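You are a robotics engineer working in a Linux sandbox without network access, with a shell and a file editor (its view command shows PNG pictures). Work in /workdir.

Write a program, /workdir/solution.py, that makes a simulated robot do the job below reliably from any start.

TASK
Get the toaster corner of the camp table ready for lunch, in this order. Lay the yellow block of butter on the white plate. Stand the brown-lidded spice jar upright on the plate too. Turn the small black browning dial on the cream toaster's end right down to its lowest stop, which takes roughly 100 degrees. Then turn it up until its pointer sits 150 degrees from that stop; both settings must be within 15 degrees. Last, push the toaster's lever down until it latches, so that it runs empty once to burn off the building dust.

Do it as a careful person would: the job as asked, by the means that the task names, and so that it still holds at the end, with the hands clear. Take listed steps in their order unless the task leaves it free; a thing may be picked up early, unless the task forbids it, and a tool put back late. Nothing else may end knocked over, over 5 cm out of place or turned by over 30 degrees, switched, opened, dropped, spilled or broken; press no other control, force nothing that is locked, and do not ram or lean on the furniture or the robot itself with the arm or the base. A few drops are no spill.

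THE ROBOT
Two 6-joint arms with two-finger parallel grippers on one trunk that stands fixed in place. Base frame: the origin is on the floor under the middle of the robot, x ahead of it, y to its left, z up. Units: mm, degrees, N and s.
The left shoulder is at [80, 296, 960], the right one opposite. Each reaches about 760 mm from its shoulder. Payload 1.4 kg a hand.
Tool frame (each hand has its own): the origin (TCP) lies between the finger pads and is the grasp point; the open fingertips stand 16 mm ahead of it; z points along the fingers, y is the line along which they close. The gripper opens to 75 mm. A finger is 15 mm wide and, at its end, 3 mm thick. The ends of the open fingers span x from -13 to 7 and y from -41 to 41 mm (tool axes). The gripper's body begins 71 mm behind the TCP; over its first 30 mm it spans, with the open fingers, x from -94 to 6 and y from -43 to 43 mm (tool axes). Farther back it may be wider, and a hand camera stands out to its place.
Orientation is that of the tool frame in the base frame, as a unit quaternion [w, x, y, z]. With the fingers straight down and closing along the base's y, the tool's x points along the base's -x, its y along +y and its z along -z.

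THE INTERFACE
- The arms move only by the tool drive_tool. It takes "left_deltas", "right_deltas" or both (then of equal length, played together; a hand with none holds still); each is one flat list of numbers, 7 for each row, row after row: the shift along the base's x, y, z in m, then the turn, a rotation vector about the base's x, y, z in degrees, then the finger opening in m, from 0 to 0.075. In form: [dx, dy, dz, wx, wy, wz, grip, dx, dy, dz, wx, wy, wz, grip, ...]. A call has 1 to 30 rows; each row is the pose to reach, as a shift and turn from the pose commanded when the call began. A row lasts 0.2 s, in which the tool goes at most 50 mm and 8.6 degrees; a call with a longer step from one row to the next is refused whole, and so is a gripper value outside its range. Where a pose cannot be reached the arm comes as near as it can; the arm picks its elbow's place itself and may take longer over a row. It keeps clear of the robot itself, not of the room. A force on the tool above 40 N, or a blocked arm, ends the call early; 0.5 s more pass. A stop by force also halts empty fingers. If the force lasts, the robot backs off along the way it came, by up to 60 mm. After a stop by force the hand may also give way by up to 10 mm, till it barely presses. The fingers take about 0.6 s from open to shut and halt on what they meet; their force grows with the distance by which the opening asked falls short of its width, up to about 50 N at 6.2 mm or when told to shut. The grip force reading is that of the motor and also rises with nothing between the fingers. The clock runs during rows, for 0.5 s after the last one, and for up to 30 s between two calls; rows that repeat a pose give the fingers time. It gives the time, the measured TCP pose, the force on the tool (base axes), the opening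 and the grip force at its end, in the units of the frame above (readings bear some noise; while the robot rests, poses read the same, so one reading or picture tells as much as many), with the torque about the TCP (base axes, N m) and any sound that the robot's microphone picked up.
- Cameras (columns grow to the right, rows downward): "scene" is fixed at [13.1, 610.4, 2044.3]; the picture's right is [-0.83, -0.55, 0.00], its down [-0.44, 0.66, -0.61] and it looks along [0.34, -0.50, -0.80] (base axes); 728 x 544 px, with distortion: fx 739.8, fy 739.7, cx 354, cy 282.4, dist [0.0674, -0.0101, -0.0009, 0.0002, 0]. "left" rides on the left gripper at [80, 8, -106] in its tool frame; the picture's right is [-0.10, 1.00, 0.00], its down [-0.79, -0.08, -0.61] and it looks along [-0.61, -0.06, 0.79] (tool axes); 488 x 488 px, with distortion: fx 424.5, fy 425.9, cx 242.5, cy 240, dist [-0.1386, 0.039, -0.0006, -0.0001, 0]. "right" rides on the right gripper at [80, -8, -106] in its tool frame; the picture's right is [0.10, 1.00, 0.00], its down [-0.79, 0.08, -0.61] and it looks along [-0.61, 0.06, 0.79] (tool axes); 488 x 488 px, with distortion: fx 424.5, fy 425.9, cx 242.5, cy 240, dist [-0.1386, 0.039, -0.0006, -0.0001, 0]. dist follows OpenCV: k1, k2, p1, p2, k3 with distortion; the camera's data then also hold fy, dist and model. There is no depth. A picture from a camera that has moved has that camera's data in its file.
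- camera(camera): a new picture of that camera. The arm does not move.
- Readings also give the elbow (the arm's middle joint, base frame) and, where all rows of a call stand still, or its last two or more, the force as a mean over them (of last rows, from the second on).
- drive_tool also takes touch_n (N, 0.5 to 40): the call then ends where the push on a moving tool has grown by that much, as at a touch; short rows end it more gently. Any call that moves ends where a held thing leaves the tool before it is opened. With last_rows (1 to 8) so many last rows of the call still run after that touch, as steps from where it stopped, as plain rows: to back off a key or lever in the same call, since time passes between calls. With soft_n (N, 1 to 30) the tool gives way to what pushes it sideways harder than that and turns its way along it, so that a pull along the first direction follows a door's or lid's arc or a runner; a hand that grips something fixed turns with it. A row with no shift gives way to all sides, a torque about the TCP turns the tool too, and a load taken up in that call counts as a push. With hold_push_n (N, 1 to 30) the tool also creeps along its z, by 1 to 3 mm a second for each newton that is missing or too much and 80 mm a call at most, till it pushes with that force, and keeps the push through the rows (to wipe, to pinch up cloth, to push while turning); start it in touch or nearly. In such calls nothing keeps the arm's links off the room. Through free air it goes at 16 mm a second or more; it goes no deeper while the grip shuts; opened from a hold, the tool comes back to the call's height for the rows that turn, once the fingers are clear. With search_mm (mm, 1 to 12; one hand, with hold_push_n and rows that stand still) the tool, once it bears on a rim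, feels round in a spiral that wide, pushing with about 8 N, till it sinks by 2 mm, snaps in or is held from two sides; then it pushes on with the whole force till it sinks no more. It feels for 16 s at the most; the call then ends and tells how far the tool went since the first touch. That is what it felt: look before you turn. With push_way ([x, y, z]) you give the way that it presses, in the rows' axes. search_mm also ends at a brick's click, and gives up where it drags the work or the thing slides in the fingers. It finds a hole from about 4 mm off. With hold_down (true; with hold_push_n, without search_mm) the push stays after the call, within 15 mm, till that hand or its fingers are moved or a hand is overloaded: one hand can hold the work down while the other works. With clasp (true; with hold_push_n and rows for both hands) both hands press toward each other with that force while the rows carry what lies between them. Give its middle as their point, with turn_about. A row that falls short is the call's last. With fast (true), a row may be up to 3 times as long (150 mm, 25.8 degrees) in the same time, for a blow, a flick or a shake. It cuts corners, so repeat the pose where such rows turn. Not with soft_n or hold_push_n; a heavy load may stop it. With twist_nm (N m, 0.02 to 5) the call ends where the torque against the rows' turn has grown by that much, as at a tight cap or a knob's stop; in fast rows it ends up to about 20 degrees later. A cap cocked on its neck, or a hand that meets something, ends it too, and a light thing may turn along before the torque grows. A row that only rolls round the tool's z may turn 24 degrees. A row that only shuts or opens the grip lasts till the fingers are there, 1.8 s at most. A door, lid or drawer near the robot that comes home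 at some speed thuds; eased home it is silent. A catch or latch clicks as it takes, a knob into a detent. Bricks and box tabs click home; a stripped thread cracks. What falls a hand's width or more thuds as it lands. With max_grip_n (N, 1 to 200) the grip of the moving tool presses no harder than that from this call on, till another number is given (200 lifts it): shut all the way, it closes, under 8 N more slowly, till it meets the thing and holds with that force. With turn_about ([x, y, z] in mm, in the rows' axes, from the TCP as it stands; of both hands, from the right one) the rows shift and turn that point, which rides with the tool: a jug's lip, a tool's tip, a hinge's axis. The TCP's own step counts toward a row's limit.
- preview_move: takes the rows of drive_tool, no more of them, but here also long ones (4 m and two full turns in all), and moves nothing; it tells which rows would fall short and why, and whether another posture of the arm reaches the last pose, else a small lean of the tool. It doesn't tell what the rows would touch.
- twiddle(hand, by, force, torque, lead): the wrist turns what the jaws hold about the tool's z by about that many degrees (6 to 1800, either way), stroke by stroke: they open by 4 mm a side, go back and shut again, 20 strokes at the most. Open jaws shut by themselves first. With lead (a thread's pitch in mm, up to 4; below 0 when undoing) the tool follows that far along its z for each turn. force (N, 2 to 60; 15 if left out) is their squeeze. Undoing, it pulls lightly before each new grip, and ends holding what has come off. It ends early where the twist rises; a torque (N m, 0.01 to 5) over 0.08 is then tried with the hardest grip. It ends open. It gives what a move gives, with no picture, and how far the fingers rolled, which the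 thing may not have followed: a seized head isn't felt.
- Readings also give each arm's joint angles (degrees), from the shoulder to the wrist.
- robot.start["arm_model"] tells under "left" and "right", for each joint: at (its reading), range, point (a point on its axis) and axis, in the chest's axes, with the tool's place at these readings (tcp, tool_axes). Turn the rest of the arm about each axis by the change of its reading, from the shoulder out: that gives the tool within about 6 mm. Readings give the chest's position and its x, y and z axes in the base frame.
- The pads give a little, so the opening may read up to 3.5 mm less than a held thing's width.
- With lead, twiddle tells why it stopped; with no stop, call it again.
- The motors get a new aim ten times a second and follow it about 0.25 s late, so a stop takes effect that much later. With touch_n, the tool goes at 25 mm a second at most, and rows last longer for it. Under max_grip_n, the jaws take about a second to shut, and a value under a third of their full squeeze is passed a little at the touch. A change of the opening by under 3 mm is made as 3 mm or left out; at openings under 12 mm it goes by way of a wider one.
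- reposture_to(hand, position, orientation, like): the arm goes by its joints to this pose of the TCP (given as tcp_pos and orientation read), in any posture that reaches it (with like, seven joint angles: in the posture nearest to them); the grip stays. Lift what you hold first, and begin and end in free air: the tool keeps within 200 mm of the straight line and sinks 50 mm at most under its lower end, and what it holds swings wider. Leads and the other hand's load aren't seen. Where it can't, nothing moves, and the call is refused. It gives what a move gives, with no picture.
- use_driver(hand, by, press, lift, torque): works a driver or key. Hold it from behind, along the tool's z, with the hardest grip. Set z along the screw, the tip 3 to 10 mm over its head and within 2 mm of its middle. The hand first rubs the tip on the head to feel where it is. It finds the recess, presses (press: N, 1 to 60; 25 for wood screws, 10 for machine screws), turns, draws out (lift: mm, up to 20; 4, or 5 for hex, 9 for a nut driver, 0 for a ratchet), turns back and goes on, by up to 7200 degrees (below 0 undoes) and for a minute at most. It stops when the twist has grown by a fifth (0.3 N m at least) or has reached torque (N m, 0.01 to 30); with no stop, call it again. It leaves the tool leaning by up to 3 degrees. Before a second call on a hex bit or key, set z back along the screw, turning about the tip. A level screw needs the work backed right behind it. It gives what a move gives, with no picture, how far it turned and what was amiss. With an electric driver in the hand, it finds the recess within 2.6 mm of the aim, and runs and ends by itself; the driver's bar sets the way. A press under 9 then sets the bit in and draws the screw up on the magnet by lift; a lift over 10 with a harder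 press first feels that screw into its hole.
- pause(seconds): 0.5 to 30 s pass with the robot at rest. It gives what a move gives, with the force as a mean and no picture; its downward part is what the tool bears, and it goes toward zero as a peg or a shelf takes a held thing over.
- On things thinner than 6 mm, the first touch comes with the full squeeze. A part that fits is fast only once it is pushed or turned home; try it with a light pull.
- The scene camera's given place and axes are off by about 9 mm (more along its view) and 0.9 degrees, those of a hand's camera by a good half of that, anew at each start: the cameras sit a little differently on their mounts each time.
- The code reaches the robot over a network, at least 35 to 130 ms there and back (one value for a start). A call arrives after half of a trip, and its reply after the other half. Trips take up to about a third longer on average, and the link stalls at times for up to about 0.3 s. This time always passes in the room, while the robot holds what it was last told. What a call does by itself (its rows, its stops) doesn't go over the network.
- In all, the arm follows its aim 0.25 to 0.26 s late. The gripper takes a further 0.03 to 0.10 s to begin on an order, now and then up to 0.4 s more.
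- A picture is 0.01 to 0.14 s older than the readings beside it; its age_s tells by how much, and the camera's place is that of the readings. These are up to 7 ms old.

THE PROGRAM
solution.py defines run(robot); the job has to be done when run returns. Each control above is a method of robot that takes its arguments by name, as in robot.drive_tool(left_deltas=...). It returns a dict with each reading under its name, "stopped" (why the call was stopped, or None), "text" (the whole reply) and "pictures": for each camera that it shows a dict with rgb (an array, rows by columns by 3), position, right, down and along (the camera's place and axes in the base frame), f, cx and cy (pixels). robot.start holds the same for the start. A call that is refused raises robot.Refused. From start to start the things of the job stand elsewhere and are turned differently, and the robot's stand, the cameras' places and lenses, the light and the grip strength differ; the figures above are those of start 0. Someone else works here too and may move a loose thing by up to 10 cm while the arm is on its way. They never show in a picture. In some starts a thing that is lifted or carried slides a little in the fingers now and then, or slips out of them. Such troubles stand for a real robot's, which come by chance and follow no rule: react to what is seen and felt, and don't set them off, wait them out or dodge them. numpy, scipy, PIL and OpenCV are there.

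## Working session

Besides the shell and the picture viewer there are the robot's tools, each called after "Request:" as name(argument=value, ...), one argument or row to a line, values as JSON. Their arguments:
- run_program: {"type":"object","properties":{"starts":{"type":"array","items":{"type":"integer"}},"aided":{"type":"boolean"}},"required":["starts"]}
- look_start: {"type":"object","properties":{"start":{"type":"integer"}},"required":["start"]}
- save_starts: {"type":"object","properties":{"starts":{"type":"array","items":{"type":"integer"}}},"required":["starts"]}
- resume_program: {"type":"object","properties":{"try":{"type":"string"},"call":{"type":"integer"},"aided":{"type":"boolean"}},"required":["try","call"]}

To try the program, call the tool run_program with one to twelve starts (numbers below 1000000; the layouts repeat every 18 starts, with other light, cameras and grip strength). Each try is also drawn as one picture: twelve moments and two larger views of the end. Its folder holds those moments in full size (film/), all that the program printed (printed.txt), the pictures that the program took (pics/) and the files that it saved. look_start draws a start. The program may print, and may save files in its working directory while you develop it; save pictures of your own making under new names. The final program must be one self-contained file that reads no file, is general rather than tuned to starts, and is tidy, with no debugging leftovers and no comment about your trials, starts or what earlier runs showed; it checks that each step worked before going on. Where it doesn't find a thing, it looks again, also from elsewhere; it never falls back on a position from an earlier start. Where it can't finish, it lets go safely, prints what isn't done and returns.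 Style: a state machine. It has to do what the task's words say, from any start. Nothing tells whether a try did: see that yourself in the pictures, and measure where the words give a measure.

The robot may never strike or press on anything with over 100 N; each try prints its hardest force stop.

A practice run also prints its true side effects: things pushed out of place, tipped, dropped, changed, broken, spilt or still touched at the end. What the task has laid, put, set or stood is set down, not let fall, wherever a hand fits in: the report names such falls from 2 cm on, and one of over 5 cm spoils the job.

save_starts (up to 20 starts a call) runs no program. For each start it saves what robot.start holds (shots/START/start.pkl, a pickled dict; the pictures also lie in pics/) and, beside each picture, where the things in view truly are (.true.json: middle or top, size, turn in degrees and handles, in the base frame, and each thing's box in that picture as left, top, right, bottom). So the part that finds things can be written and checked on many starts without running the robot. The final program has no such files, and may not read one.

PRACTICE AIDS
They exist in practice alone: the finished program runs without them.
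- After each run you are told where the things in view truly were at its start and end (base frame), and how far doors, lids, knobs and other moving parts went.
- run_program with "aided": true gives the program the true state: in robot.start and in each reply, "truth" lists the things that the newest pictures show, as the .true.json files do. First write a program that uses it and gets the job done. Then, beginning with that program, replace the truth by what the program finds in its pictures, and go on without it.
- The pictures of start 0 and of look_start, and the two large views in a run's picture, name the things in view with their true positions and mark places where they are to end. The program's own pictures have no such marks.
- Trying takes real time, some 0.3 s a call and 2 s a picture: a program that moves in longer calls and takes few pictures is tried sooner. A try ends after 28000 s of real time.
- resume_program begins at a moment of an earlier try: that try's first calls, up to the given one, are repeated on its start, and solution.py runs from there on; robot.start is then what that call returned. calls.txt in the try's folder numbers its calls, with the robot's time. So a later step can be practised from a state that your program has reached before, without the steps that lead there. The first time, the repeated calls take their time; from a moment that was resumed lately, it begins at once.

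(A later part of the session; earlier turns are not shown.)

View /workdir/runs/030_start27/film.png

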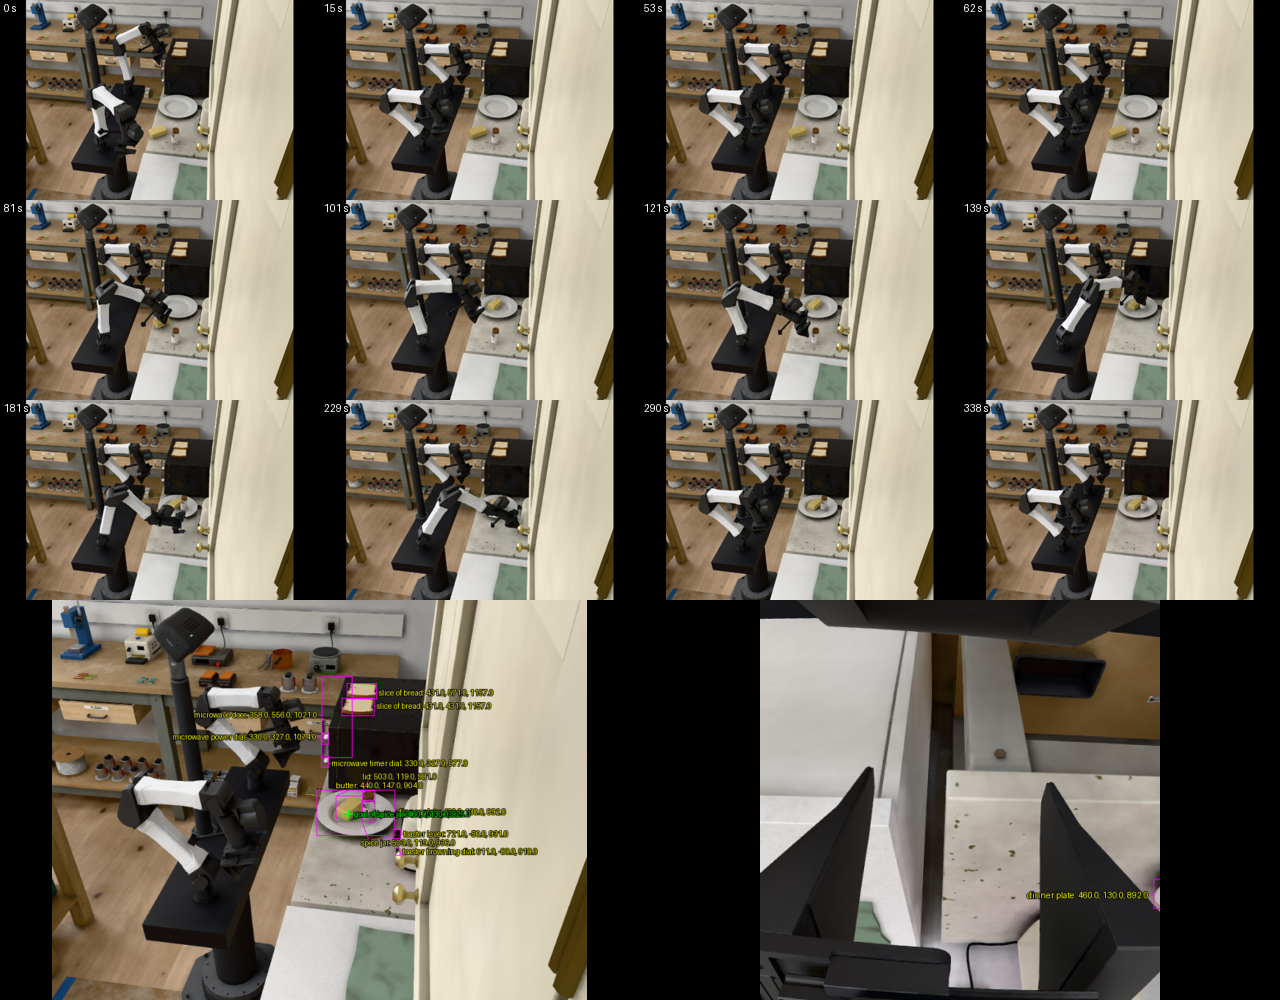

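Request:
run_program(
  starts=[30,31,32,33,34,35,36,37,38,39,40,41],
)

```text
start 30: the program ran to its end; ended at 407 s after 240 calls; force stops 0; side effects: none; picture: runs/031_start30/film.png
truly, at the start (base frame, mm): butter middle [460.0, 10.0, 898.0], turned -78.0 degrees; dinner plate middle [560.0, 230.0, 892.0], turned 180.0 degrees; spice jar middle [490.0, -148.0, 930.0], turned -65.0 degrees; toaster browning dial middle [712.0, 20.0, 918.0], turned to 100.0 degrees (shut 0.0, open 250.0); toaster lever middle [821.0, 50.0, 1006.0], slid to -0.0 (shut 0.0, open 76.0); microwave timer dial middle [430.0, 426.0, 977.0], turned to 0.0 degrees (shut 0.0, open 300.0); lid middle [490.0, -148.0, 974.0], turned -65.0 degrees; microwave power dial middle [430.0, 426.0, 1074.0], turned to 180.0 degrees (shut 0.0, open 180.0); microwave door middle [458.0, 656.0, 1021.0], turned to 0.0 degrees (shut 0.0, open 100.0)
truly, at the end (base frame, mm): butter middle [565.0, 257.0, 904.0], turned -21.0 degrees; dinner plate middle [560.0, 230.0, 892.0], turned -180.0 degrees; spice jar middle [550.0, 194.0, 936.0], turned 2.0 degrees; toaster browning dial middle [711.0, 20.0, 918.0], turned to 149.4 degrees (shut 0.0, open 250.0); toaster lever middle [821.0, 50.0, 931.0], slid to 75.4 (shut 0.0, open 76.0); microwave timer dial middle [430.0, 426.0, 977.0], turned to 0.0 degrees (shut 0.0, open 300.0); microwave power dial middle [430.0, 426.0, 1074.0], turned to 180.0 degrees (shut 0.0, open 180.0); lid middle [550.0, 194.0, 981.0], turned 2.0 degrees
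truly, parts that move: toaster browning dial turns from 0 (shut) to 250 (open) degrees: 100 at the start, -0 to 154.2 on the way, 149.4 at the end; toaster lever slides from 0 (shut) to 76 (open) mm: -0 at the start, -0 to 75.4 on the way, 75.4 at the end; microwave timer dial turns from 0 (shut) to 300 (open) degrees: 0 at the start, 0 to 0 on the way, 0 at the end; microwave power dial turns from 0 (shut) to 180 (open) degrees: 180 at the start, 180 to 180 on the way, 180 at the end; microwave door turns from 0 (shut) to 100 (open) degrees: 0 at the start, 0 to 0 on the way, 0 at the end; toaster cancel button slides from 0 (shut) to 2 (open) mm: -0 at the start, -0 to -0 on the way, -0 at the end
done: butter laid on the plate
done: spice jar stood on the plate
done: dial turned down to its stop
done: dial turned up by 150 degrees
done: lever latched

start 31: the program ran to its end; ended at 422 s after 219 calls; force stops 0; side effects: none; picture: runs/031_start31/film.png
truly, at the start (base frame, mm): butter middle [456.0, 5.0, 898.0], turned 122.0 degrees; dinner plate middle [524.0, 221.0, 892.0], turned -2.0 degrees; spice jar middle [583.0, -8.0, 930.0], turned -129.0 degrees; toaster browning dial middle [712.0, 20.0, 918.0], turned to 100.0 degrees (shut 0.0, open 250.0); toaster lever middle [821.0, 50.0, 1006.0], slid to -0.0 (shut 0.0, open 76.0); lid middle [583.0, -8.0, 974.0], turned -129.0 degrees; slice of bread middle [567.0, 531.0, 1157.0]
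truly, at the end (base frame, mm): butter middle [528.0, 248.0, 904.0], turned 170.0 degrees; dinner plate middle [524.0, 221.0, 892.0], turned -2.0 degrees; spice jar middle [514.0, 184.0, 936.0], turned -90.0 degrees; toaster browning dial middle [711.0, 20.0, 918.0], turned to 150.1 degrees (shut 0.0, open 250.0); toaster lever middle [821.0, 50.0, 931.0], slid to 75.4 (shut 0.0, open 76.0); lid middle [514.0, 184.0, 981.0], turned -90.0 degrees
truly, parts that move: toaster browning dial turns from 0 (shut) to 250 (open) degrees: 100 at the start, -0 to 151.6 on the way, 150.1 at the end; toaster lever slides from 0 (shut) to 76 (open) mm: -0 at the start, -0 to 75.4 on the way, 75.4 at the end; toaster cancel button slides from 0 (shut) to 2 (open) mm: -0 at the start, -0 to -0 on the way, -0 at the end
PICK: the butter is not in sight where it was
done: butter laid on the plate
done: spice jar stood on the plate
done: dial turned down to its stop
done: dial turned up by 150 degrees
CHECK_LEVER: the lever has come up again
done: lever latched

start 32: the program ran to its end; ended at 326 s after 170 calls; force stops 0; side effects: none; picture: runs/031_start32/film.png
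truly, at the start (base frame, mm): butter middle [466.0, 12.0, 898.0], turned -13.0 degrees; dinner plate middle [426.0, 234.0, 892.0], turned -175.0 degrees; spice jar middle [478.0, -73.0, 930.0], turned 155.0 degrees; toaster browning dial middle [612.0, 20.0, 918.0], turned to 100.0 degrees (shut 0.0, open 250.0); toaster lever middle [721.0, 50.0, 1006.0], slid to -0.0 (shut 0.0, open 76.0); microwave power dial middle [330.0, 426.0, 1074.0], turned to 180.0 degrees (shut 0.0, open 180.0); microwave timer dial middle [330.0, 426.0, 977.0], turned to 0.0 degrees (shut 0.0, open 300.0); microwave door middle [358.0, 656.0, 1021.0], turned to 0.0 degrees (shut 0.0, open 100.0); toaster cancel button middle [615.0, 80.0, 918.0], slid to -0.0 (shut 0.0, open 2.0); bread roll middle [440.0, -800.0, 933.0]; lid middle [478.0, -73.0, 974.0], turned 155.0 degrees; green hand towel middle [639.0, -472.0, 913.0], its own corners [[768.0, -299.0, 913.0], [526.0, -296.0, 913.0], [517.0, -637.0, 913.0], [760.0, -640.0, 913.0]], 100% lying open
truly, at the end (base frame, mm): butter middle [436.0, 261.0, 904.0], turned -11.0 degrees; dinner plate middle [426.0, 234.0, 892.0], turned -175.0 degrees; spice jar middle [421.0, 199.0, 936.0], turned 155.0 degrees; toaster browning dial middle [611.0, 20.0, 918.0], turned to 150.4 degrees (shut 0.0, open 250.0); toaster lever middle [721.0, 50.0, 931.0], slid to 75.4 (shut 0.0, open 76.0); microwave power dial middle [330.0, 426.0, 1074.0], turned to 180.0 degrees (shut 0.0, open 180.0); lid middle [421.0, 199.0, 981.0], turned 155.0 degrees; microwave door middle [358.0, 656.0, 1021.0], turned to 0.0 degrees (shut 0.0, open 100.0)
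truly, parts that move: toaster browning dial turns from 0 (shut) to 250 (open) degrees: 100 at the start, 0 to 150.5 on the way, 150.4 at the end; toaster lever slides from 0 (shut) to 76 (open) mm: -0 at the start, -0 to 75.4 on the way, 75.4 at the end; microwave power dial turns from 0 (shut) to 180 (open) degrees: 180 at the start, 180 to 180 on the way, 180 at the end; microwave timer dial turns from 0 (shut) to 300 (open) degrees: 0 at the start, 0 to 0 on the way, 0 at the end; microwave door turns from 0 (shut) to 100 (open) degrees: 0 at the start, 0 to 0 on the way, 0 at the end; toaster cancel button slides from 0 (shut) to 2 (open) mm: -0 at the start, -0 to -0 on the way, -0 at the end
done: butter laid on the plate
done: spice jar stood on the plate
done: dial turned down to its stop
done: dial turned up by 150 degrees
done: lever latched

start 33: the program ran to its end; ended at 1553 s after 463 calls; force stops 0; side effects: spice jar tipped; picture: runs/031_start33/film.png
truly, at the start (base frame, mm): butter middle [399.0, -98.0, 898.0], turned -81.0 degrees; dinner plate middle [510.0, 130.0, 892.0], turned 180.0 degrees; spice jar middle [533.0, -110.0, 930.0], turned -68.0 degrees; toaster lever middle [771.0, -50.0, 1006.0], slid to -0.0 (shut 0.0, open 76.0); microwave door middle [408.0, 556.0, 1021.0], turned to 0.0 degrees (shut 0.0, open 100.0); microwave power dial middle [380.0, 327.0, 1074.0], turned to 180.0 degrees (shut 0.0, open 180.0); microwave timer dial middle [380.0, 327.0, 977.0], turned to 0.0 degrees (shut 0.0, open 300.0); lid middle [533.0, -110.0, 974.0], turned -68.0 degrees; slice of bread middle [533.0, 431.0, 1157.0]; slice of bread middle [533.0, 571.0, 1157.0]; microwave turntable middle [573.0, 548.0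, 928.0], turned to 0.0 degrees (shut 0.0, open 90.0)
truly, at the end (base frame, mm): butter middle [520.0, 164.0, 904.0], turned -13.0 degrees; dinner plate middle [510.0, 130.0, 892.0], turned 180.0 degrees; spice jar middle [707.0, 56.0, 901.0], turned 96.0 degrees; toaster lever middle [771.0, -50.0, 1006.0], slid to -0.0 (shut 0.0, open 76.0); microwave timer dial middle [380.0, 327.0, 977.0], turned to 0.0 degrees (shut 0.0, open 300.0); microwave power dial middle [380.0, 327.0, 1074.0], turned to 180.0 degrees (shut 0.0, open 180.0); microwave door middle [408.0, 556.0, 1021.0], turned to 0.0 degrees (shut 0.0, open 100.0); slice of bread middle [533.0, 431.0, 1157.0]
truly, parts that move: toaster lever slides from 0 (shut) to 76 (open) mm: -0 at the start, -0 to -0 on the way, -0 at the end; microwave door turns from 0 (shut) to 100 (open) degrees: 0 at the start, 0 to 0 on the way, 0 at the end; microwave power dial turns from 0 (shut) to 180 (open) degrees: 180 at the start, 180 to 180 on the way, 180 at the end; microwave timer dial turns from 0 (shut) to 300 (open) degrees: 0 at the start, 0 to 0 on the way, 0 at the end; microwave turntable turns from 0 (shut) to 90 (open) degrees: 0 at the start, 0 to 0 on the way, 0 at the end; toaster browning dial turns from 0 (shut) to 250 (open) degrees: 100 at the start, 100 to 100 on the way, 100 at the end; toaster cancel button slides from 0 (shut) to 2 (open) mm: -0 at the start, -0 to -0 on the way, -0 at the end
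done: butter laid on the plate
INSPECT: the jar is nowhere in sight
INSPECT: the jar is nowhere in sight
INSPECT: the jar is nowhere in sight
INSPECT: the jar is nowhere in sight
INSPECT: the jar is nowhere in sight
INSPECT: the jar is nowhere in sight
INSPECT: the jar is nowhere in sight
not done: spice jar stood on the plate; dial turned down to its stop; dial turned up by 150 degrees; lever latched

start 34: the program ran to its end; ended at 355 s after 178 calls; force stops 0; side effects: none; picture: runs/031_start34/film.png
truly, at the start (base frame, mm): butter middle [487.0, -97.0, 898.0], turned 95.0 degrees; dinner plate middle [500.0, 123.0, 892.0], turned 178.0 degrees; spice jar middle [537.0, -207.0, 930.0], turned 65.0 degrees; toaster browning dial middle [662.0, -80.0, 918.0], turned to 100.0 degrees (shut 0.0, open 250.0); toaster lever middle [771.0, -50.0, 1006.0], slid to -0.0 (shut 0.0, open 76.0); microwave door middle [408.0, 556.0, 1021.0], turned to 0.0 degrees (shut 0.0, open 100.0); microwave power dial middle [380.0, 327.0, 1074.0], turned to 180.0 degrees (shut 0.0, open 180.0); microwave timer dial middle [380.0, 327.0, 977.0], turned to 0.0 degrees (shut 0.0, open 300.0); lid middle [537.0, -207.0, 974.0], turned 65.0 degrees; microwave turntable middle [573.0, 548.0, 928.0], turned to 0.0 degrees (shut 0.0, open 90.0)
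truly, at the end (base frame, mm): butter middle [505.0, 155.0, 904.0], turned 159.0 degrees; dinner plate middle [500.0, 123.0, 892.0], turned 178.0 degrees; spice jar middle [492.0, 87.0, 936.0], turned 64.0 degrees; toaster browning dial middle [661.0, -80.0, 918.0], turned to 150.4 degrees (shut 0.0, open 250.0); toaster lever middle [771.0, -50.0, 931.0], slid to 75.4 (shut 0.0, open 76.0); microwave timer dial middle [380.0, 327.0, 977.0], turned to 0.0 degrees (shut 0.0, open 300.0); microwave power dial middle [380.0, 327.0, 1074.0], turned to 180.0 degrees (shut 0.0, open 180.0); microwave door middle [408.0, 556.0, 1021.0], turned to 0.0 degrees (shut 0.0, open 100.0); lid middle [492.0, 87.0, 981.0], turned 64.0 degrees
truly, parts that move: toaster browning dial turns from 0 (shut) to 250 (open) degrees: 100 at the start, -0 to 150.5 on the way, 150.4 at the end; toaster lever slides from 0 (shut) to 76 (open) mm: -0 at the start, -0 to 75.4 on the way, 75.4 at the end; microwave door turns from 0 (shut) to 100 (open) degrees: 0 at the start, 0 to 0 on the way, 0 at the end; microwave power dial turns from 0 (shut) to 180 (open) degrees: 180 at the start, 180 to 180 on the way, 180 at the end; microwave timer dial turns from 0 (shut) to 300 (open) degrees: 0 at the start, 0 to 0 on the way, 0 at the end; microwave turntable turns from 0 (shut) to 90 (open) degrees: 0 at the start, 0 to 0 on the way, 0 at the end; toaster cancel button slides from 0 (shut) to 2 (open) mm: -0 at the start, -0 to -0 on the way, -0 at the end
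PICK: the butter is not in sight where it was
done: butter laid on the plate
done: spice jar stood on the plate
done: dial turned down to its stop
done: dial turned up by 150 degrees
done: lever latched

start 35: the program ran to its end; ended at 432 s after 229 calls; force stops 0; side effects: none; picture: runs/031_start35/film.png
truly, at the start (base frame, mm): butter middle [542.0, 11.0, 898.0], turned -139.0 degrees; dinner plate middle [510.0, 230.0, 892.0], turned 180.0 degrees; spice jar middle [426.0, -117.0, 930.0], turned -4.0 degrees; toaster browning dial middle [662.0, 20.0, 918.0], turned to 100.0 degrees (shut 0.0, open 250.0); toaster lever middle [771.0, 50.0, 1006.0], slid to -0.0 (shut 0.0, open 76.0); microwave timer dial middle [380.0, 426.0, 977.0], turned to 0.0 degrees (shut 0.0, open 300.0); lid middle [426.0, -117.0, 974.0], turned -4.0 degrees; microwave power dial middle [380.0, 426.0, 1074.0], turned to 180.0 degrees (shut 0.0, open 180.0); microwave door middle [408.0, 656.0, 1021.0], turned to 0.0 degrees (shut 0.0, open 100.0); slice of bread middle [588.0, 418.0, 1157.0]; green hand towel middle [689.0, -472.0, 913.0], its own corners [[818.0, -299.0, 913.0], [576.0, -296.0, 913.0], [567.0, -637.0, 913.0], [810.0, -640.0, 913.0]], 100% lying open; toaster cancel button middle [665.0, 80.0, 918.0], slid to -0.0 (shut 0.0, open 2.0)
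truly, at the end (base frame, mm): butter middle [507.0, 254.0, 904.0], turned -169.0 degrees; dinner plate middle [510.0, 230.0, 892.0], turned -180.0 degrees; spice jar middle [535.0, 196.0, 936.0], turned 61.0 degrees; toaster browning dial middle [661.0, 20.0, 918.0], turned to 150.5 degrees (shut 0.0, open 250.0); toaster lever middle [771.0, 50.0, 931.0], slid to 75.4 (shut 0.0, open 76.0); microwave timer dial middle [380.0, 426.0, 977.0], turned to 0.0 degrees (shut 0.0, open 300.0); microwave power dial middle [380.0, 426.0, 1074.0], turned to 180.0 degrees (shut 0.0, open 180.0); lid middle [535.0, 196.0, 981.0], turned 61.0 degrees; microwave door middle [408.0, 656.0, 1021.0], turned to 0.0 degrees (shut 0.0, open 100.0)
truly, parts that move: toaster browning dial turns from 0 (shut) to 250 (open) degrees: 100 at the start, 0 to 150.6 on the way, 150.5 at the end; toaster lever slides from 0 (shut) to 76 (open) mm: -0 at the start, -0 to 75.4 on the way, 75.4 at the end; microwave timer dial turns from 0 (shut) to 300 (open) degrees: 0 at the start, 0 to 0 on the way, 0 at the end; microwave power dial turns from 0 (shut) to 180 (open) degrees: 180 at the start, 180 to 180 on the way, 180 at the end; microwave door turns from 0 (shut) to 100 (open) degrees: 0 at the start, 0 to 0 on the way, 0 at the end; toaster cancel button slides from 0 (shut) to 2 (open) mm: -0 at the start, -0 to -0 on the way, -0 at the end
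done: butter laid on the plate
done: spice jar stood on the plate
done: dial turned down to its stop
done: dial turned up by 150 degrees
done: lever latched

start 36: the program ran to its end; ended at 1150 s after 576 calls; force stops 0; side effects: none; picture: runs/031_start36/film.png
truly, at the start (base frame, mm): butter middle [467.0, -68.0, 898.0], turned -169.0 degrees; dinner plate middle [460.0, 180.0, 892.0], turned 180.0 degrees; spice jar middle [463.0, -194.0, 930.0], turned -106.0 degrees; toaster browning dial middle [612.0, -30.0, 918.0], turned to 100.0 degrees (shut 0.0, open 250.0); microwave power dial middle [330.0, 377.0, 1074.0], turned to 180.0 degrees (shut 0.0, open 180.0); microwave timer dial middle [330.0, 377.0, 977.0], turned to 0.0 degrees (shut 0.0, open 300.0); lid middle [463.0, -194.0, 974.0], turned -106.0 degrees; toaster cancel button middle [615.0, 30.0, 918.0], slid to -0.0 (shut 0.0, open 2.0); microwave door middle [358.0, 606.0, 1021.0], turned to 0.0 degrees (shut 0.0, open 100.0); toaster middle [752.0, 0.0, 975.0], turned -90.0 degrees; green hand towel middle [639.0, -522.0, 913.0], its own corners [[768.0, -349.0, 913.0], [526.0, -346.0, 913.0], [517.0, -687.0, 913.0], [760.0, -690.0, 913.0]], 100% lying open
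truly, at the end (base frame, mm): butter middle [457.0, 209.0, 904.0], turned -171.0 degrees; dinner plate middle [460.0, 180.0, 892.0], turned 180.0 degrees; spice jar middle [467.0, 141.0, 936.0], turned -41.0 degrees; toaster browning dial middle [611.0, -30.0, 918.0], turned to 150.3 degrees (shut 0.0, open 250.0); toaster lever middle [721.0, 0.0, 931.0], slid to 75.4 (shut 0.0, open 76.0); microwave timer dial middle [330.0, 377.0, 977.0], turned to 0.0 degrees (shut 0.0, open 300.0); microwave power dial middle [330.0, 377.0, 1074.0], turned to 180.0 degrees (shut 0.0, open 180.0); lid middle [467.0, 141.0, 981.0], turned -41.0 degrees; microwave door middle [358.0, 606.0, 1021.0], turned to 0.0 degrees (shut 0.0, open 100.0)
truly, parts that move: toaster browning dial turns from 0 (shut) to 250 (open) degrees: 100 at the start, -0 to 151.2 on the way, 150.3 at the end; microwave power dial turns from 0 (shut) to 180 (open) degrees: 180 at the start, 180 to 180 on the way, 180 at the end; microwave timer dial turns from 0 (shut) to 300 (open) degrees: 0 at the start, 0 to 0 on the way, 0 at the end; toaster cancel button slides from 0 (shut) to 2 (open) mm: -0 at the start, -0 to -0 on the way, -0 at the end; microwave door turns from 0 (shut) to 100 (open) degrees: 0 at the start, 0 to 0 on the way, 0 at the end; toaster lever slides from 0 (shut) to 76 (open) mm: -0 at the start, -0 to 75.4 on the way, 75.4 at the end
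PICK: the butter is not in sight where it was
CHOOSE: neither arm can take the butter where it belongs
done: butter laid on the plate
PICK: the jar is 14 mm from where it was
PICK: the jar is 35 mm from where it was
PICK: the jar is 33 mm from where it was
CHOOSE: neither arm can take the butter where it belongs
CHOOSE: neither arm can take the butter where it belongs
done: butter laid on the plate
PICK: the jar is 26 mm from where it was
PICK: the jar is 21 mm from where it was
PICK: the jar is 27 mm from where it was
PICK: the jar is not in sight where it was
done: spice jar stood on the plate
done: dial turned down to its stop
done: dial turned up by 150 degrees
done: lever latched

start 37: the program ran to its end; ended at 518 s after 275 calls; force stops 0; side effects: none; picture: runs/031_start37/film.png
truly, at the start (base frame, mm): butter middle [546.0, -80.0, 898.0], turned -129.0 degrees; dinner plate middle [498.0, 170.0, 892.0], turned 175.0 degrees; spice jar middle [443.0, -101.0, 930.0], turned 147.0 degrees; toaster browning dial middle [662.0, -30.0, 918.0], turned to 100.0 degrees (shut 0.0, open 250.0); toaster lever middle [771.0, 0.0, 1006.0], slid to -0.0 (shut 0.0, open 76.0); microwave power dial middle [380.0, 377.0, 1074.0], turned to 180.0 degrees (shut 0.0, open 180.0); lid middle [443.0, -101.0, 974.0], turned 147.0 degrees; microwave door middle [408.0, 606.0, 1021.0], turned to 0.0 degrees (shut 0.0, open 100.0); green hand towel middle [689.0, -522.0, 913.0], its own corners [[818.0, -349.0, 913.0], [576.0, -346.0, 913.0], [567.0, -687.0, 913.0], [810.0, -690.0, 913.0]], 100% lying open
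truly, at the end (base frame, mm): butter middle [499.0, 194.0, 904.0], turned -176.0 degrees; dinner plate middle [498.0, 170.0, 892.0], turned 175.0 degrees; spice jar middle [503.0, 134.0, 936.0], turned 151.0 degrees; toaster browning dial middle [661.0, -29.0, 918.0], turned to 150.0 degrees (shut 0.0, open 250.0); toaster lever middle [771.0, 0.0, 931.0], slid to 75.4 (shut 0.0, open 76.0); microwave timer dial middle [380.0, 377.0, 977.0], turned to 0.0 degrees (shut 0.0, open 300.0); microwave power dial middle [380.0, 377.0, 1074.0], turned to 180.0 degrees (shut 0.0, open 180.0); lid middle [503.0, 134.0, 981.0], turned 151.0 degrees; microwave door middle [408.0, 606.0, 1021.0], turned to 0.0 degrees (shut 0.0, open 100.0)
truly, parts that move: toaster browning dial turns from 0 (shut) to 250 (open) degrees: 100 at the start, 0 to 164.2 on the way, 150 at the end; toaster lever slides from 0 (shut) to 76 (open) mm: -0 at the start, -0 to 75.4 on the way, 75.4 at the end; microwave power dial turns from 0 (shut) to 180 (open) degrees: 180 at the start, 180 to 180 on the way, 180 at the end; microwave door turns from 0 (shut) to 100 (open) degrees: 0 at the start, 0 to 0 on the way, 0 at the end; microwave timer dial turns from 0 (shut) to 300 (open) degrees: 0 at the start, 0 to 0 on the way, 0 at the end; toaster cancel button slides from 0 (shut) to 2 (open) mm: -0 at the start, -0 to -0 on the way, -0 at the end
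the butter is set down again: it has slid in the fingers
done: butter laid on the plate
done: spice jar stood on the plate
done: dial turned down to its stop
done: dial turned up by 150 degrees
CHECK_LEVER: the lever has come up again
done: lever latched

start 38: the program ran to its end; ended at 403 s after 215 calls; force stops 0; side effects: none; picture: runs/031_start38/film.png
truly, at the start (base frame, mm): butter middle [453.0, -17.0, 898.0], turned -126.0 degrees; dinner plate middle [510.0, 230.0, 892.0], turned 180.0 degrees; spice jar middle [451.0, -152.0, 930.0], turned -156.0 degrees; toaster browning dial middle [662.0, 20.0, 918.0], turned to 100.0 degrees (shut 0.0, open 250.0); toaster lever middle [771.0, 50.0, 1006.0], slid to -0.0 (shut 0.0, open 76.0); microwave timer dial middle [380.0, 426.0, 977.0], turned to 0.0 degrees (shut 0.0, open 300.0); lid middle [451.0, -152.0, 974.0], turned -156.0 degrees; microwave power dial middle [380.0, 426.0, 1074.0], turned to 180.0 degrees (shut 0.0, open 180.0); slice of bread middle [469.0, 531.0, 1157.0]; microwave door middle [408.0, 656.0, 1021.0], turned to 0.0 degrees (shut 0.0, open 100.0); green hand towel middle [689.0, -472.0, 913.0], its own corners [[818.0, -299.0, 913.0], [576.0, -296.0, 913.0], [567.0, -637.0, 913.0], [810.0, -640.0, 913.0]], 100% lying open; toaster cancel button middle [665.0, 80.0, 918.0], slid to -0.0 (shut 0.0, open 2.0)
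truly, at the end (base frame, mm): butter middle [499.0, 255.0, 904.0], turned -161.0 degrees; dinner plate middle [510.0, 230.0, 892.0], turned -180.0 degrees; spice jar middle [522.0, 194.0, 936.0], turned -155.0 degrees; toaster browning dial middle [662.0, 21.0, 918.0], turned to 150.5 degrees (shut 0.0, open 250.0); toaster lever middle [771.0, 51.0, 931.0], slid to 75.4 (shut 0.0, open 76.0); microwave timer dial middle [380.0, 426.0, 977.0], turned to 0.0 degrees (shut 0.0, open 300.0); microwave power dial middle [380.0, 426.0, 1074.0], turned to 180.0 degrees (shut 0.0, open 180.0); lid middle [522.0, 194.0, 981.0], turned -155.0 degrees; slice of bread middle [469.0, 531.0, 1157.0]; microwave door middle [408.0, 656.0, 1021.0], turned to 0.0 degrees (shut 0.0, open 100.0)
truly, parts that move: toaster browning dial turns from 0 (shut) to 250 (open) degrees: 100 at the start, 0 to 150.6 on the way, 150.5 at the end; toaster lever slides from 0 (shut) to 76 (open) mm: -0 at the start, -0 to 75.4 on the way, 75.4 at the end; microwave timer dial turns from 0 (shut) to 300 (open) degrees: 0 at the start, 0 to 0 on the way, 0 at the end; microwave power dial turns from 0 (shut) to 180 (open) degrees: 180 at the start, 180 to 180 on the way, 180 at the end; microwave door turns from 0 (shut) to 100 (open) degrees: 0 at the start, 0 to 0 on the way, 0 at the end; toaster cancel button slides from 0 (shut) to 2 (open) mm: -0 at the start, -0 to -0 on the way, -0 at the end
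done: butter laid on the plate
done: spice jar stood on the plate
done: dial turned down to its stop
done: dial turned up by 150 degrees
done: lever latched

start 39: the program ran to its end; ended at 577 s after 330 calls; force stops 0; side effects: none; picture: runs/031_start39/film.png
truly, at the start (base frame, mm): butter middle [570.0, 25.0, 898.0], turned 102.0 degrees; dinner plate middle [560.0, 230.0, 892.0], turned 180.0 degrees; spice jar middle [482.0, -154.0, 930.0], turned 131.0 degrees; toaster browning dial middle [712.0, 20.0, 918.0], turned to 100.0 degrees (shut 0.0, open 250.0); toaster lever middle [821.0, 50.0, 1006.0], slid to -0.0 (shut 0.0, open 76.0); lid middle [482.0, -154.0, 974.0], turned 131.0 degrees; microwave power dial middle [430.0, 426.0, 1074.0], turned to 180.0 degrees (shut 0.0, open 180.0); microwave door middle [458.0, 656.0, 1021.0], turned to 0.0 degrees (shut 0.0, open 100.0)
truly, at the end (base frame, mm): butter middle [570.0, 253.0, 904.0], turned 163.0 degrees; dinner plate middle [560.0, 230.0, 892.0], turned -180.0 degrees; spice jar middle [552.0, 195.0, 936.0], turned -158.0 degrees; toaster browning dial middle [712.0, 21.0, 918.0], turned to 149.5 degrees (shut 0.0, open 250.0); toaster lever middle [821.0, 51.0, 931.0], slid to 75.4 (shut 0.0, open 76.0); microwave timer dial middle [430.0, 426.0, 977.0], turned to 0.0 degrees (shut 0.0, open 300.0); microwave power dial middle [430.0, 426.0, 1074.0], turned to 180.0 degrees (shut 0.0, open 180.0); lid middle [552.0, 195.0, 981.0], turned -158.0 degrees
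truly, parts that move: toaster browning dial turns from 0 (shut) to 250 (open) degrees: 100 at the start, -0 to 153.4 on the way, 149.5 at the end; toaster lever slides from 0 (shut) to 76 (open) mm: -0 at the start, -0 to 75.4 on the way, 75.4 at the end; microwave power dial turns from 0 (shut) to 180 (open) degrees: 180 at the start, 180 to 180 on the way, 180 at the end; microwave door turns from 0 (shut) to 100 (open) degrees: 0 at the start, 0 to 0 on the way, 0 at the end; microwave timer dial turns from 0 (shut) to 300 (open) degrees: 0 at the start, 0 to 0 on the way, 0 at the end; toaster cancel button slides from 0 (shut) to 2 (open) mm: -0 at the start, -0 to -0 on the way, -0 at the end
the butter is set down again: it has slid in the fingers
the butter is set down again: it has slid in the fingers
the butter is set down again: it has slid in the fingers
done: butter laid on the plate
done: spice jar stood on the plate
done: dial turned down to its stop
done: dial turned up by 150 degrees
done: lever latched

start 40: the program ran to its end; ended at 497 s after 218 calls; force stops 0; side effects: none; picture: runs/031_start40/film.png
truly, at the start (base frame, mm): butter middle [439.0, -37.0, 898.0], turned -13.0 degrees; dinner plate middle [512.0, 184.0, 892.0], turned 93.0 degrees; spice jar middle [543.0, -68.0, 930.0], turned -31.0 degrees; toaster browning dial middle [662.0, 20.0, 918.0], turned to 100.0 degrees (shut 0.0, open 250.0); toaster lever middle [771.0, 50.0, 1006.0], slid to -0.0 (shut 0.0, open 76.0); microwave power dial middle [380.0, 426.0, 1074.0], turned to 180.0 degrees (shut 0.0, open 180.0); lid middle [543.0, -68.0, 974.0], turned -31.0 degrees; microwave door middle [408.0, 656.0, 1021.0], turned to 0.0 degrees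 (shut 0.0, open 100.0); toaster cancel button middle [665.0, 80.0, 918.0], slid to -0.0 (shut 0.0, open 2.0); green hand towel middle [689.0, -472.0, 913.0], its own corners [[818.0, -299.0, 913.0], [576.0, -296.0, 913.0], [567.0, -637.0, 913.0], [810.0, -640.0, 913.0]], 100% lying open
truly, at the end (base frame, mm): butter middle [516.0, 210.0, 904.0], turned -11.0 degrees; dinner plate middle [512.0, 184.0, 892.0], turned 93.0 degrees; spice jar middle [492.0, 155.0, 936.0], turned -34.0 degrees; toaster browning dial middle [659.0, 15.0, 918.0], turned to 149.9 degrees (shut 0.0, open 250.0); toaster lever middle [768.0, 47.0, 931.0], slid to 75.4 (shut 0.0, open 76.0); microwave timer dial middle [380.0, 426.0, 977.0], turned to 0.0 degrees (shut 0.0, open 300.0); microwave power dial middle [380.0, 426.0, 1074.0], turned to 180.0 degrees (shut 0.0, open 180.0); lid middle [492.0, 155.0, 981.0], turned -34.0 degrees; microwave door middle [408.0, 656.0, 1021.0], turned to 0.0 degrees (shut 0.0, open 100.0)
truly, parts that move: toaster browning dial turns from 0 (shut) to 250 (open) degrees: 100 at the start, -0 to 149.9 on the way, 149.9 at the end; toaster lever slides from 0 (shut) to 76 (open) mm: -0 at the start, -0 to 75.4 on the way, 75.4 at the end; microwave power dial turns from 0 (shut) to 180 (open) degrees: 180 at the start, 180 to 180 on the way, 180 at the end; microwave door turns from 0 (shut) to 100 (open) degrees: 0 at the start, 0 to 0 on the way, 0 at the end; toaster cancel button slides from 0 (shut) to 2 (open) mm: -0 at the start, -0 to -0 on the way, -0 at the end; microwave timer dial turns from 0 (shut) to 300 (open) degrees: 0 at the start, 0 to 0 on the way, 0 at the end
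done: butter laid on the plate
PICK: the jar is 37 mm from where it was
PICK: the jar is 37 mm from where it was
PICK: the jar is 35 mm from where it was
PICK: the jar is 39 mm from where it was
done: spice jar stood on the plate
done: dial turned down to its stop
done: dial turned up by 150 degrees
done: lever latched

start 41: the program ran to its end; ended at 408 s after 205 calls; force stops 0; side effects: none; picture: runs/031_start41/film.png
truly, at the start (base frame, mm): butter middle [435.0, -113.0, 898.0], turned -56.0 degrees; dinner plate middle [466.0, 120.0, 892.0], turned 90.0 degrees; spice jar middle [400.0, -242.0, 930.0], turned -9.0 degrees; toaster browning dial middle [612.0, -80.0, 918.0], turned to 100.0 degrees (shut 0.0, open 250.0); toaster lever middle [721.0, -50.0, 1006.0], slid to -0.0 (shut 0.0, open 76.0); microwave power dial middle [330.0, 327.0, 1074.0], turned to 180.0 degrees (shut 0.0, open 180.0); microwave timer dial middle [330.0, 327.0, 977.0], turned to 0.0 degrees (shut 0.0, open 300.0); slice of bread middle [538.0, 332.0, 1157.0]; lid middle [400.0, -242.0, 974.0], turned -9.0 degrees; microwave door middle [358.0, 556.0, 1021.0], turned to 0.0 degrees (shut 0.0, open 100.0); green hand towel middle [639.0, -572.0, 913.0], its own corners [[768.0, -399.0, 913.0], [526.0, -396.0, 913.0], [517.0, -737.0, 913.0], [760.0, -740.0, 913.0]], 100% lying open
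truly, at the end (base frame, mm): butter middle [483.0, 149.0, 904.0], turned -20.0 degrees; dinner plate middle [466.0, 120.0, 892.0], turned 90.0 degrees; spice jar middle [458.0, 85.0, 936.0], turned -16.0 degrees; toaster browning dial middle [611.0, -79.0, 918.0], turned to 149.7 degrees (shut 0.0, open 250.0); toaster lever middle [721.0, -49.0, 931.0], slid to 75.4 (shut 0.0, open 76.0); microwave power dial middle [330.0, 327.0, 1074.0], turned to 180.0 degrees (shut 0.0, open 180.0); microwave door middle [358.0, 556.0, 1021.0], turned to 0.0 degrees (shut 0.0, open 100.0); lid middle [458.0, 85.0, 981.0], turned -16.0 degrees; slice of bread middle [538.0, 332.0, 1157.0]
truly, parts that move: toaster browning dial turns from 0 (shut) to 250 (open) degrees: 100 at the start, -0 to 153.3 on the way, 149.7 at the end; toaster lever slides from 0 (shut) to 76 (open) mm: -0 at the start, -0 to 75.4 on the way, 75.4 at the end; microwave power dial turns from 0 (shut) to 180 (open) degrees: 180 at the start, 180 to 180 on the way, 180 at the end; microwave timer dial turns from 0 (shut) to 300 (open) degrees: 0 at the start, 0 to 0 on the way, 0 at the end; microwave door turns from 0 (shut) to 100 (open) degrees: 0 at the start, 0 to 0 on the way, 0 at the end; toaster cancel button slides from 0 (shut) to 2 (open) mm: -0 at the start, -0 to -0 on the way, -0 at the end
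PICK: the butter is 55 mm from where it was
the butter is set down again: it has slid in the fingers
done: butter laid on the plate
done: spice jar stood on the plate
done: dial turned down to its stop
done: dial turned up by 150 degrees
done: lever latched
```

```bash
cd /workdir; awk '/PICK jar/{f=1} f' runs/031_start33/notes.txt | cut -c1-210 | head -60
```

```text
[65] == PICK jar left 19 goal [605.1 176.1 886. ]
[67]  l t150 n60 at [528. -46. 974.] off [-2.3 -5.5 -4.7  0.1  0.3 -0.4] dq [ 46.4  74.7 -56.3 -50.1  17.5  16. ] strain [-0.2  0.  -0.   0.   0.3 -0. ] F [-4.  5. -0.] gap 75.0 0.0
[68]   locate brown 1 (array([578.8, -69.7, 881.1]), 0.7, [1.0, 0.94])
[68]   correct left by [ 2.   1.1 -1.1 -0.2  0.   0. ] error [51.9 43.5 -1.1  0.3 -0.1 -6.3]
[69]  l t151 n1 at [542. -43. 972.] off [ 4.7  1.6  0.6 -0.  -0.2  0.6] dq [-0.5  1.1 -1.4 -0.   0.1 -0.4] strain [ 0.1 -0.4  0.8 -0.2 -0.  -0.1] F [-7.  6. -2.] gap 75.0 0.0
[70]  l t153 n4 at [559. -57. 948.] off [-1.4  0.5 -1.6  0.1  0.2 -0.1] dq [-0.5  6.8 -6.2 -0.6 -0.9 -0.6] strain [ 0.1 -0.2  0.2 -0.   0.1 -0.2] F [-5.  6. -2.] gap 75.0 0.0
[71]   locate brown 1 (array([583.9, -67.1, 879.8]), 0.7, [1.0, 0.89])
[71]   correct left by [-3.  -1.7  0.2 -0.   0.2 -0. ] error [49.  41.8 -0.8  0.3  0.1 -6.3]
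[72]  l t154 n4 at [580. -69. 931.] off [-0.3 -0.3  1.1  0.  -0.1 -0.3] dq [-1.1  7.6 -8.8  0.7 -0.6 -0.9] strain [ 0.   0.1 -0.1  0.   0.1  0. ] F [ 1. -1.  0.] gap 75.0 0.1
[73]  l t158 n8 at [581. -69. 931.] off [ 0.5 -0.3 -0.4  0.2  0.1  0.1] dq [0. 0. 0. 0. 0. 0.] strain [ 0.  -0.3  0.7 -0.5 -0.   0.1] F [-3.  3.  0.] gap 41.4 22.9
[76]  l t160 n3 at [581. -70. 931.] off [ 0.9 -0.7 -5.4  0.3  0.1  0.1] dq [ 0.  -0.  -1.1  1.1 -0.   0. ] strain [-0.  -0.8  0.8 -0.5 -0.1 -0. ] F [-4.  3. -1.] gap 41.4 23.3
[77]   locate bright 1 None
[77]   locate yellow 1 None
[78] == CARRY
[79]  l t162 n6 at [560.  -4. 931.] off [-3.9  1.7 -5.4  0.4  0.7 -0.2] dq [ -4.1 -15.4  25.8 -11.2  -3.2  -2.9] strain [-0.  -0.3 -0.6 -0.4  0.2 -0.1] F [ 8. -8.  1.] gap 41.4 23.0
[80]   locate bright 1 (array([565.3, 181.7, 878.7]), -5.3, [0.41, 0.95])
[80]   locate yellow 1 None
[81]  l t164 n8 at [565.  -4. 999.] off [ 0.9  1.2 -2.8  0.5  0.2 -0.1] dq [ -0.1  -0.9 -14.2  14.3   0.2  -0.1] strain [ 0.1 -0.6 -0.5 -0.5  0.1  0.2] F [-3.  3. -2.] gap 41.4 23.0
[83]  l t170 n22 at [612. 173. 968.] off [ 7.3 -2.7 15.3 -0.9 -2.7  0.2] dq [-23.  -11.8  29.3 -19.2 -18.2 -15. ] strain [-0.   0.2  0.1  0.9 -0.1 -0.1] F [ 2. -1.  5.] gap 41.4 23.3
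[84]   locate bright 1 (array([560.9, 175. , 880.8]), -10.8, [0.78, 0.95])
[84]   locate yellow 1 (array([552.6, 199.7, 894.2]), 79.1, [0.63, 0.77])
[85] == SET_DOWN
[86]  l t171 n4 at [612. 174. 968.] off [ 7.2 -2.2  6.9 -0.7 -2.  -0.2] dq [-0.   0.3 -0.5  2.9 -0.1 -0.3] strain [ 0.1  0.2  0.6  2.3  0.2 -0.1] F [-5.  1.  0.] gap 41.4 23.3
[87]  l t172 n3 at [610. 172. 967.] off [ 4.4 -3.8  6.9 -0.4 -2.  -0.2] dq [ 0.1 -0.1  0.5  1.7  0.3  0.1] strain [-0.2  0.5  0.4  4.3 -0.  -0. ] F [-1.  1.  1.] gap 41.4 23.1
[89]  l t174 n2 at [595. 177. 953.] off [-14.2   4.2 -14.5   1.3   4.2   0. ] dq [0. 0. 0. 0. 0. 0.] strain [-0.2  0.6  0.   0.2 -0.2 -0.1] F [-0.  1.  2.] gap 75.0 0.0
[90]  l t176 n7 at [555. 206. 979.] off [-0.3  0.9 -6.3  0.1  0.6 -0.1] dq [ -2.3 -12.6  10.3   0.1  -1.9  -1.3] strain [-0.   0.1 -0.5  0.6  0.1 -0. ] F [-0.  0. -1.] gap 75.0 0.0
[90] == PARK
[92]  l t186 n43 at [224. 341. 989.] off [-1.8 -0.4  2.6  0.1 -0.3  0.1] dq [-15.  -50.   22.7  60.6   7.    5.5] strain [-0.4  0.6 -0.1 -0.  -0.1 -0.5] F [ 1. -0.  0.] gap 75.0 0.0
[92] == SURVEY
[93]   locate dark 3 None
[93]   locate bright 1 (array([560.9, 156.7, 885. ]), -4.0, [1.0, 0.98])
[93]   locate yellow 1 (array([553.3, 263.4, 879.5]), 80.0, [0.61, 0.92])
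[94]  r t190 n15 at [ 208. -189. 1097.] off [ 3.1 -2.  -1.4 -0.8  1.5 -1.6] dq [ 24.1   1.5 -24.5   8.6   0.2   0.2] strain [ 0.8 -0.8  0.2 -0.3 -0.1 -0.1] F [ 0. -0. -2.] gap 75.0 0.0
[96]  r t194 n15 at [ 199. -241.  991.] off [-1.2  2.8  2.   0.2 -1.4  1.9] dq [-24.1  -1.6  24.4  -8.5  -0.5  -0.6] strain [-0.4  0.7 -0.  -0.2  0.2  0.5] F [-0.  0.  1.] gap 75.0 0.1
[96]   locate bright 1 (array([549.4, 172.1, 886.7]), -4.0, [0.62, 0.97])
[96]   locate bright 1 (array([561.5, 178.9, 880.1]), -4.0, [0.62, 0.97])
[96]   locate dark 3 (array([703.3, -40.9, 879. ]), -3.3, [1.0, 0.89])
[97]   locate brown 1 None
[97] == INSPECT
[100]  l t205 n47 at [ 495.  175. 1081.] off [ 4.1 -1.  -4.   0.3  0.4 -0.2] dq [ 27.6  57.1 -63.3  -7.7  18.4  28.8] strain [-0.3 -0.5  0.6  0.1 -0.  -0.1] F [-2.  1. -0.] gap 75.0 0.0
[101] == PARK
[103]  l t216 n47 at [224. 341. 984.] off [-2.2 -0.3 -2.7  0.2 -0.2  0.3] dq [-27.8 -57.7  64.5   7.  -18.5 -28.9] strain [-0.7  0.4 -0.2  0.1 -0.4 -0.8] F [ 0. -1.  2.] gap 75.0 0.1
[103]   locate brown 1 None
[105]  r t224 n32 at [ 454. -184. 1042.] off [ 6.3 -1.1 -3.9 -0.1 -0.  -1.1] dq [  7.   56.6 -55.5  -3.1  -5.4  -9.4] strain [-0.2 -0.4  0.5  0.5 -0.2 -0.3] F [-4. -2. -3.] gap 75.0 0.1
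[106] == PARK
[108]  r t231 n32 at [ 194. -244.  989.] off [-6.3 -0.5 -0.9  0.2  0.7  0.3] dq [ -7.9 -56.3  55.9   3.8   5.4   9.4] strain [ 0.4  0.2  0.1 -0.6  0.2  0.5] F [1. 1. 2.] gap 75.0 0.1
[108]   locate brown 1 None
[108]   locate brown 1 None
[110]  r t241 n42 at [ 454.  -39. 1045.] off [ 3.6  4.  -1.2  0.5 -0.9 -0.3] dq [ 28.7  68.1 -72.9  -0.2   1.5   9.5] strain [ 0.1  0.2 -0.4  0.9 -0.  -0.1] F [-2. -2. -1.] gap 75.0 0.1
[111] == PARK
[113]  r t251 n41 at [ 193. -243.  991.] off [-7.2  0.4  1.1  0.   0.8  0.6] dq [-28.4 -67.6  72.2   0.5  -1.3  -9.3] strain [-0.   0.8 -0.1 -0.9  0.1  0.3] F [0. 1. 2.] gap 75.0 0.0
[113]   locate brown 1 None
[113]   locate brown 1 None
[115]  r t263 n55 at [ 438.   96. 1027.] off [ 5.5  4.5 -4.1  0.5 -0.4 -0.3] dq [ 45.4  74.3 -76.3 -11.1  11.3  24.2] strain [ 0.1 -0.1  0.2  0.4  0.   0.1] F [-7. -8. -5.] gap 75.0 0.0
[116] == PARK
[118]  r t275 n55 at [ 195. -242.  988.] off [-4.8  1.  -1.8 -0.   0.3  0.2] dq [-45.5 -74.7  77.   10.6 -11.2 -23.9] strain [-0.5  0.6 -0.2 -0.2 -0.1 -0.2] F [2. 1. 1.] gap 75.0 0.0
[118]   locate brown 1 None
[118]   locate brown 1 None
[120]  l t285 n43 at [ 437.  213. 1028.] off [ 2.1  1.1 -3.5  0.3  0.4 -0.7] dq [ 24.9  49.3 -45.1  -5.9  17.3  43.2] strain [-0.3 -0.1 -0.4  0.6 -0.1  0.3] F [-1.  1. -1.] gap 75.0 0.1
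[121] == PARK
```

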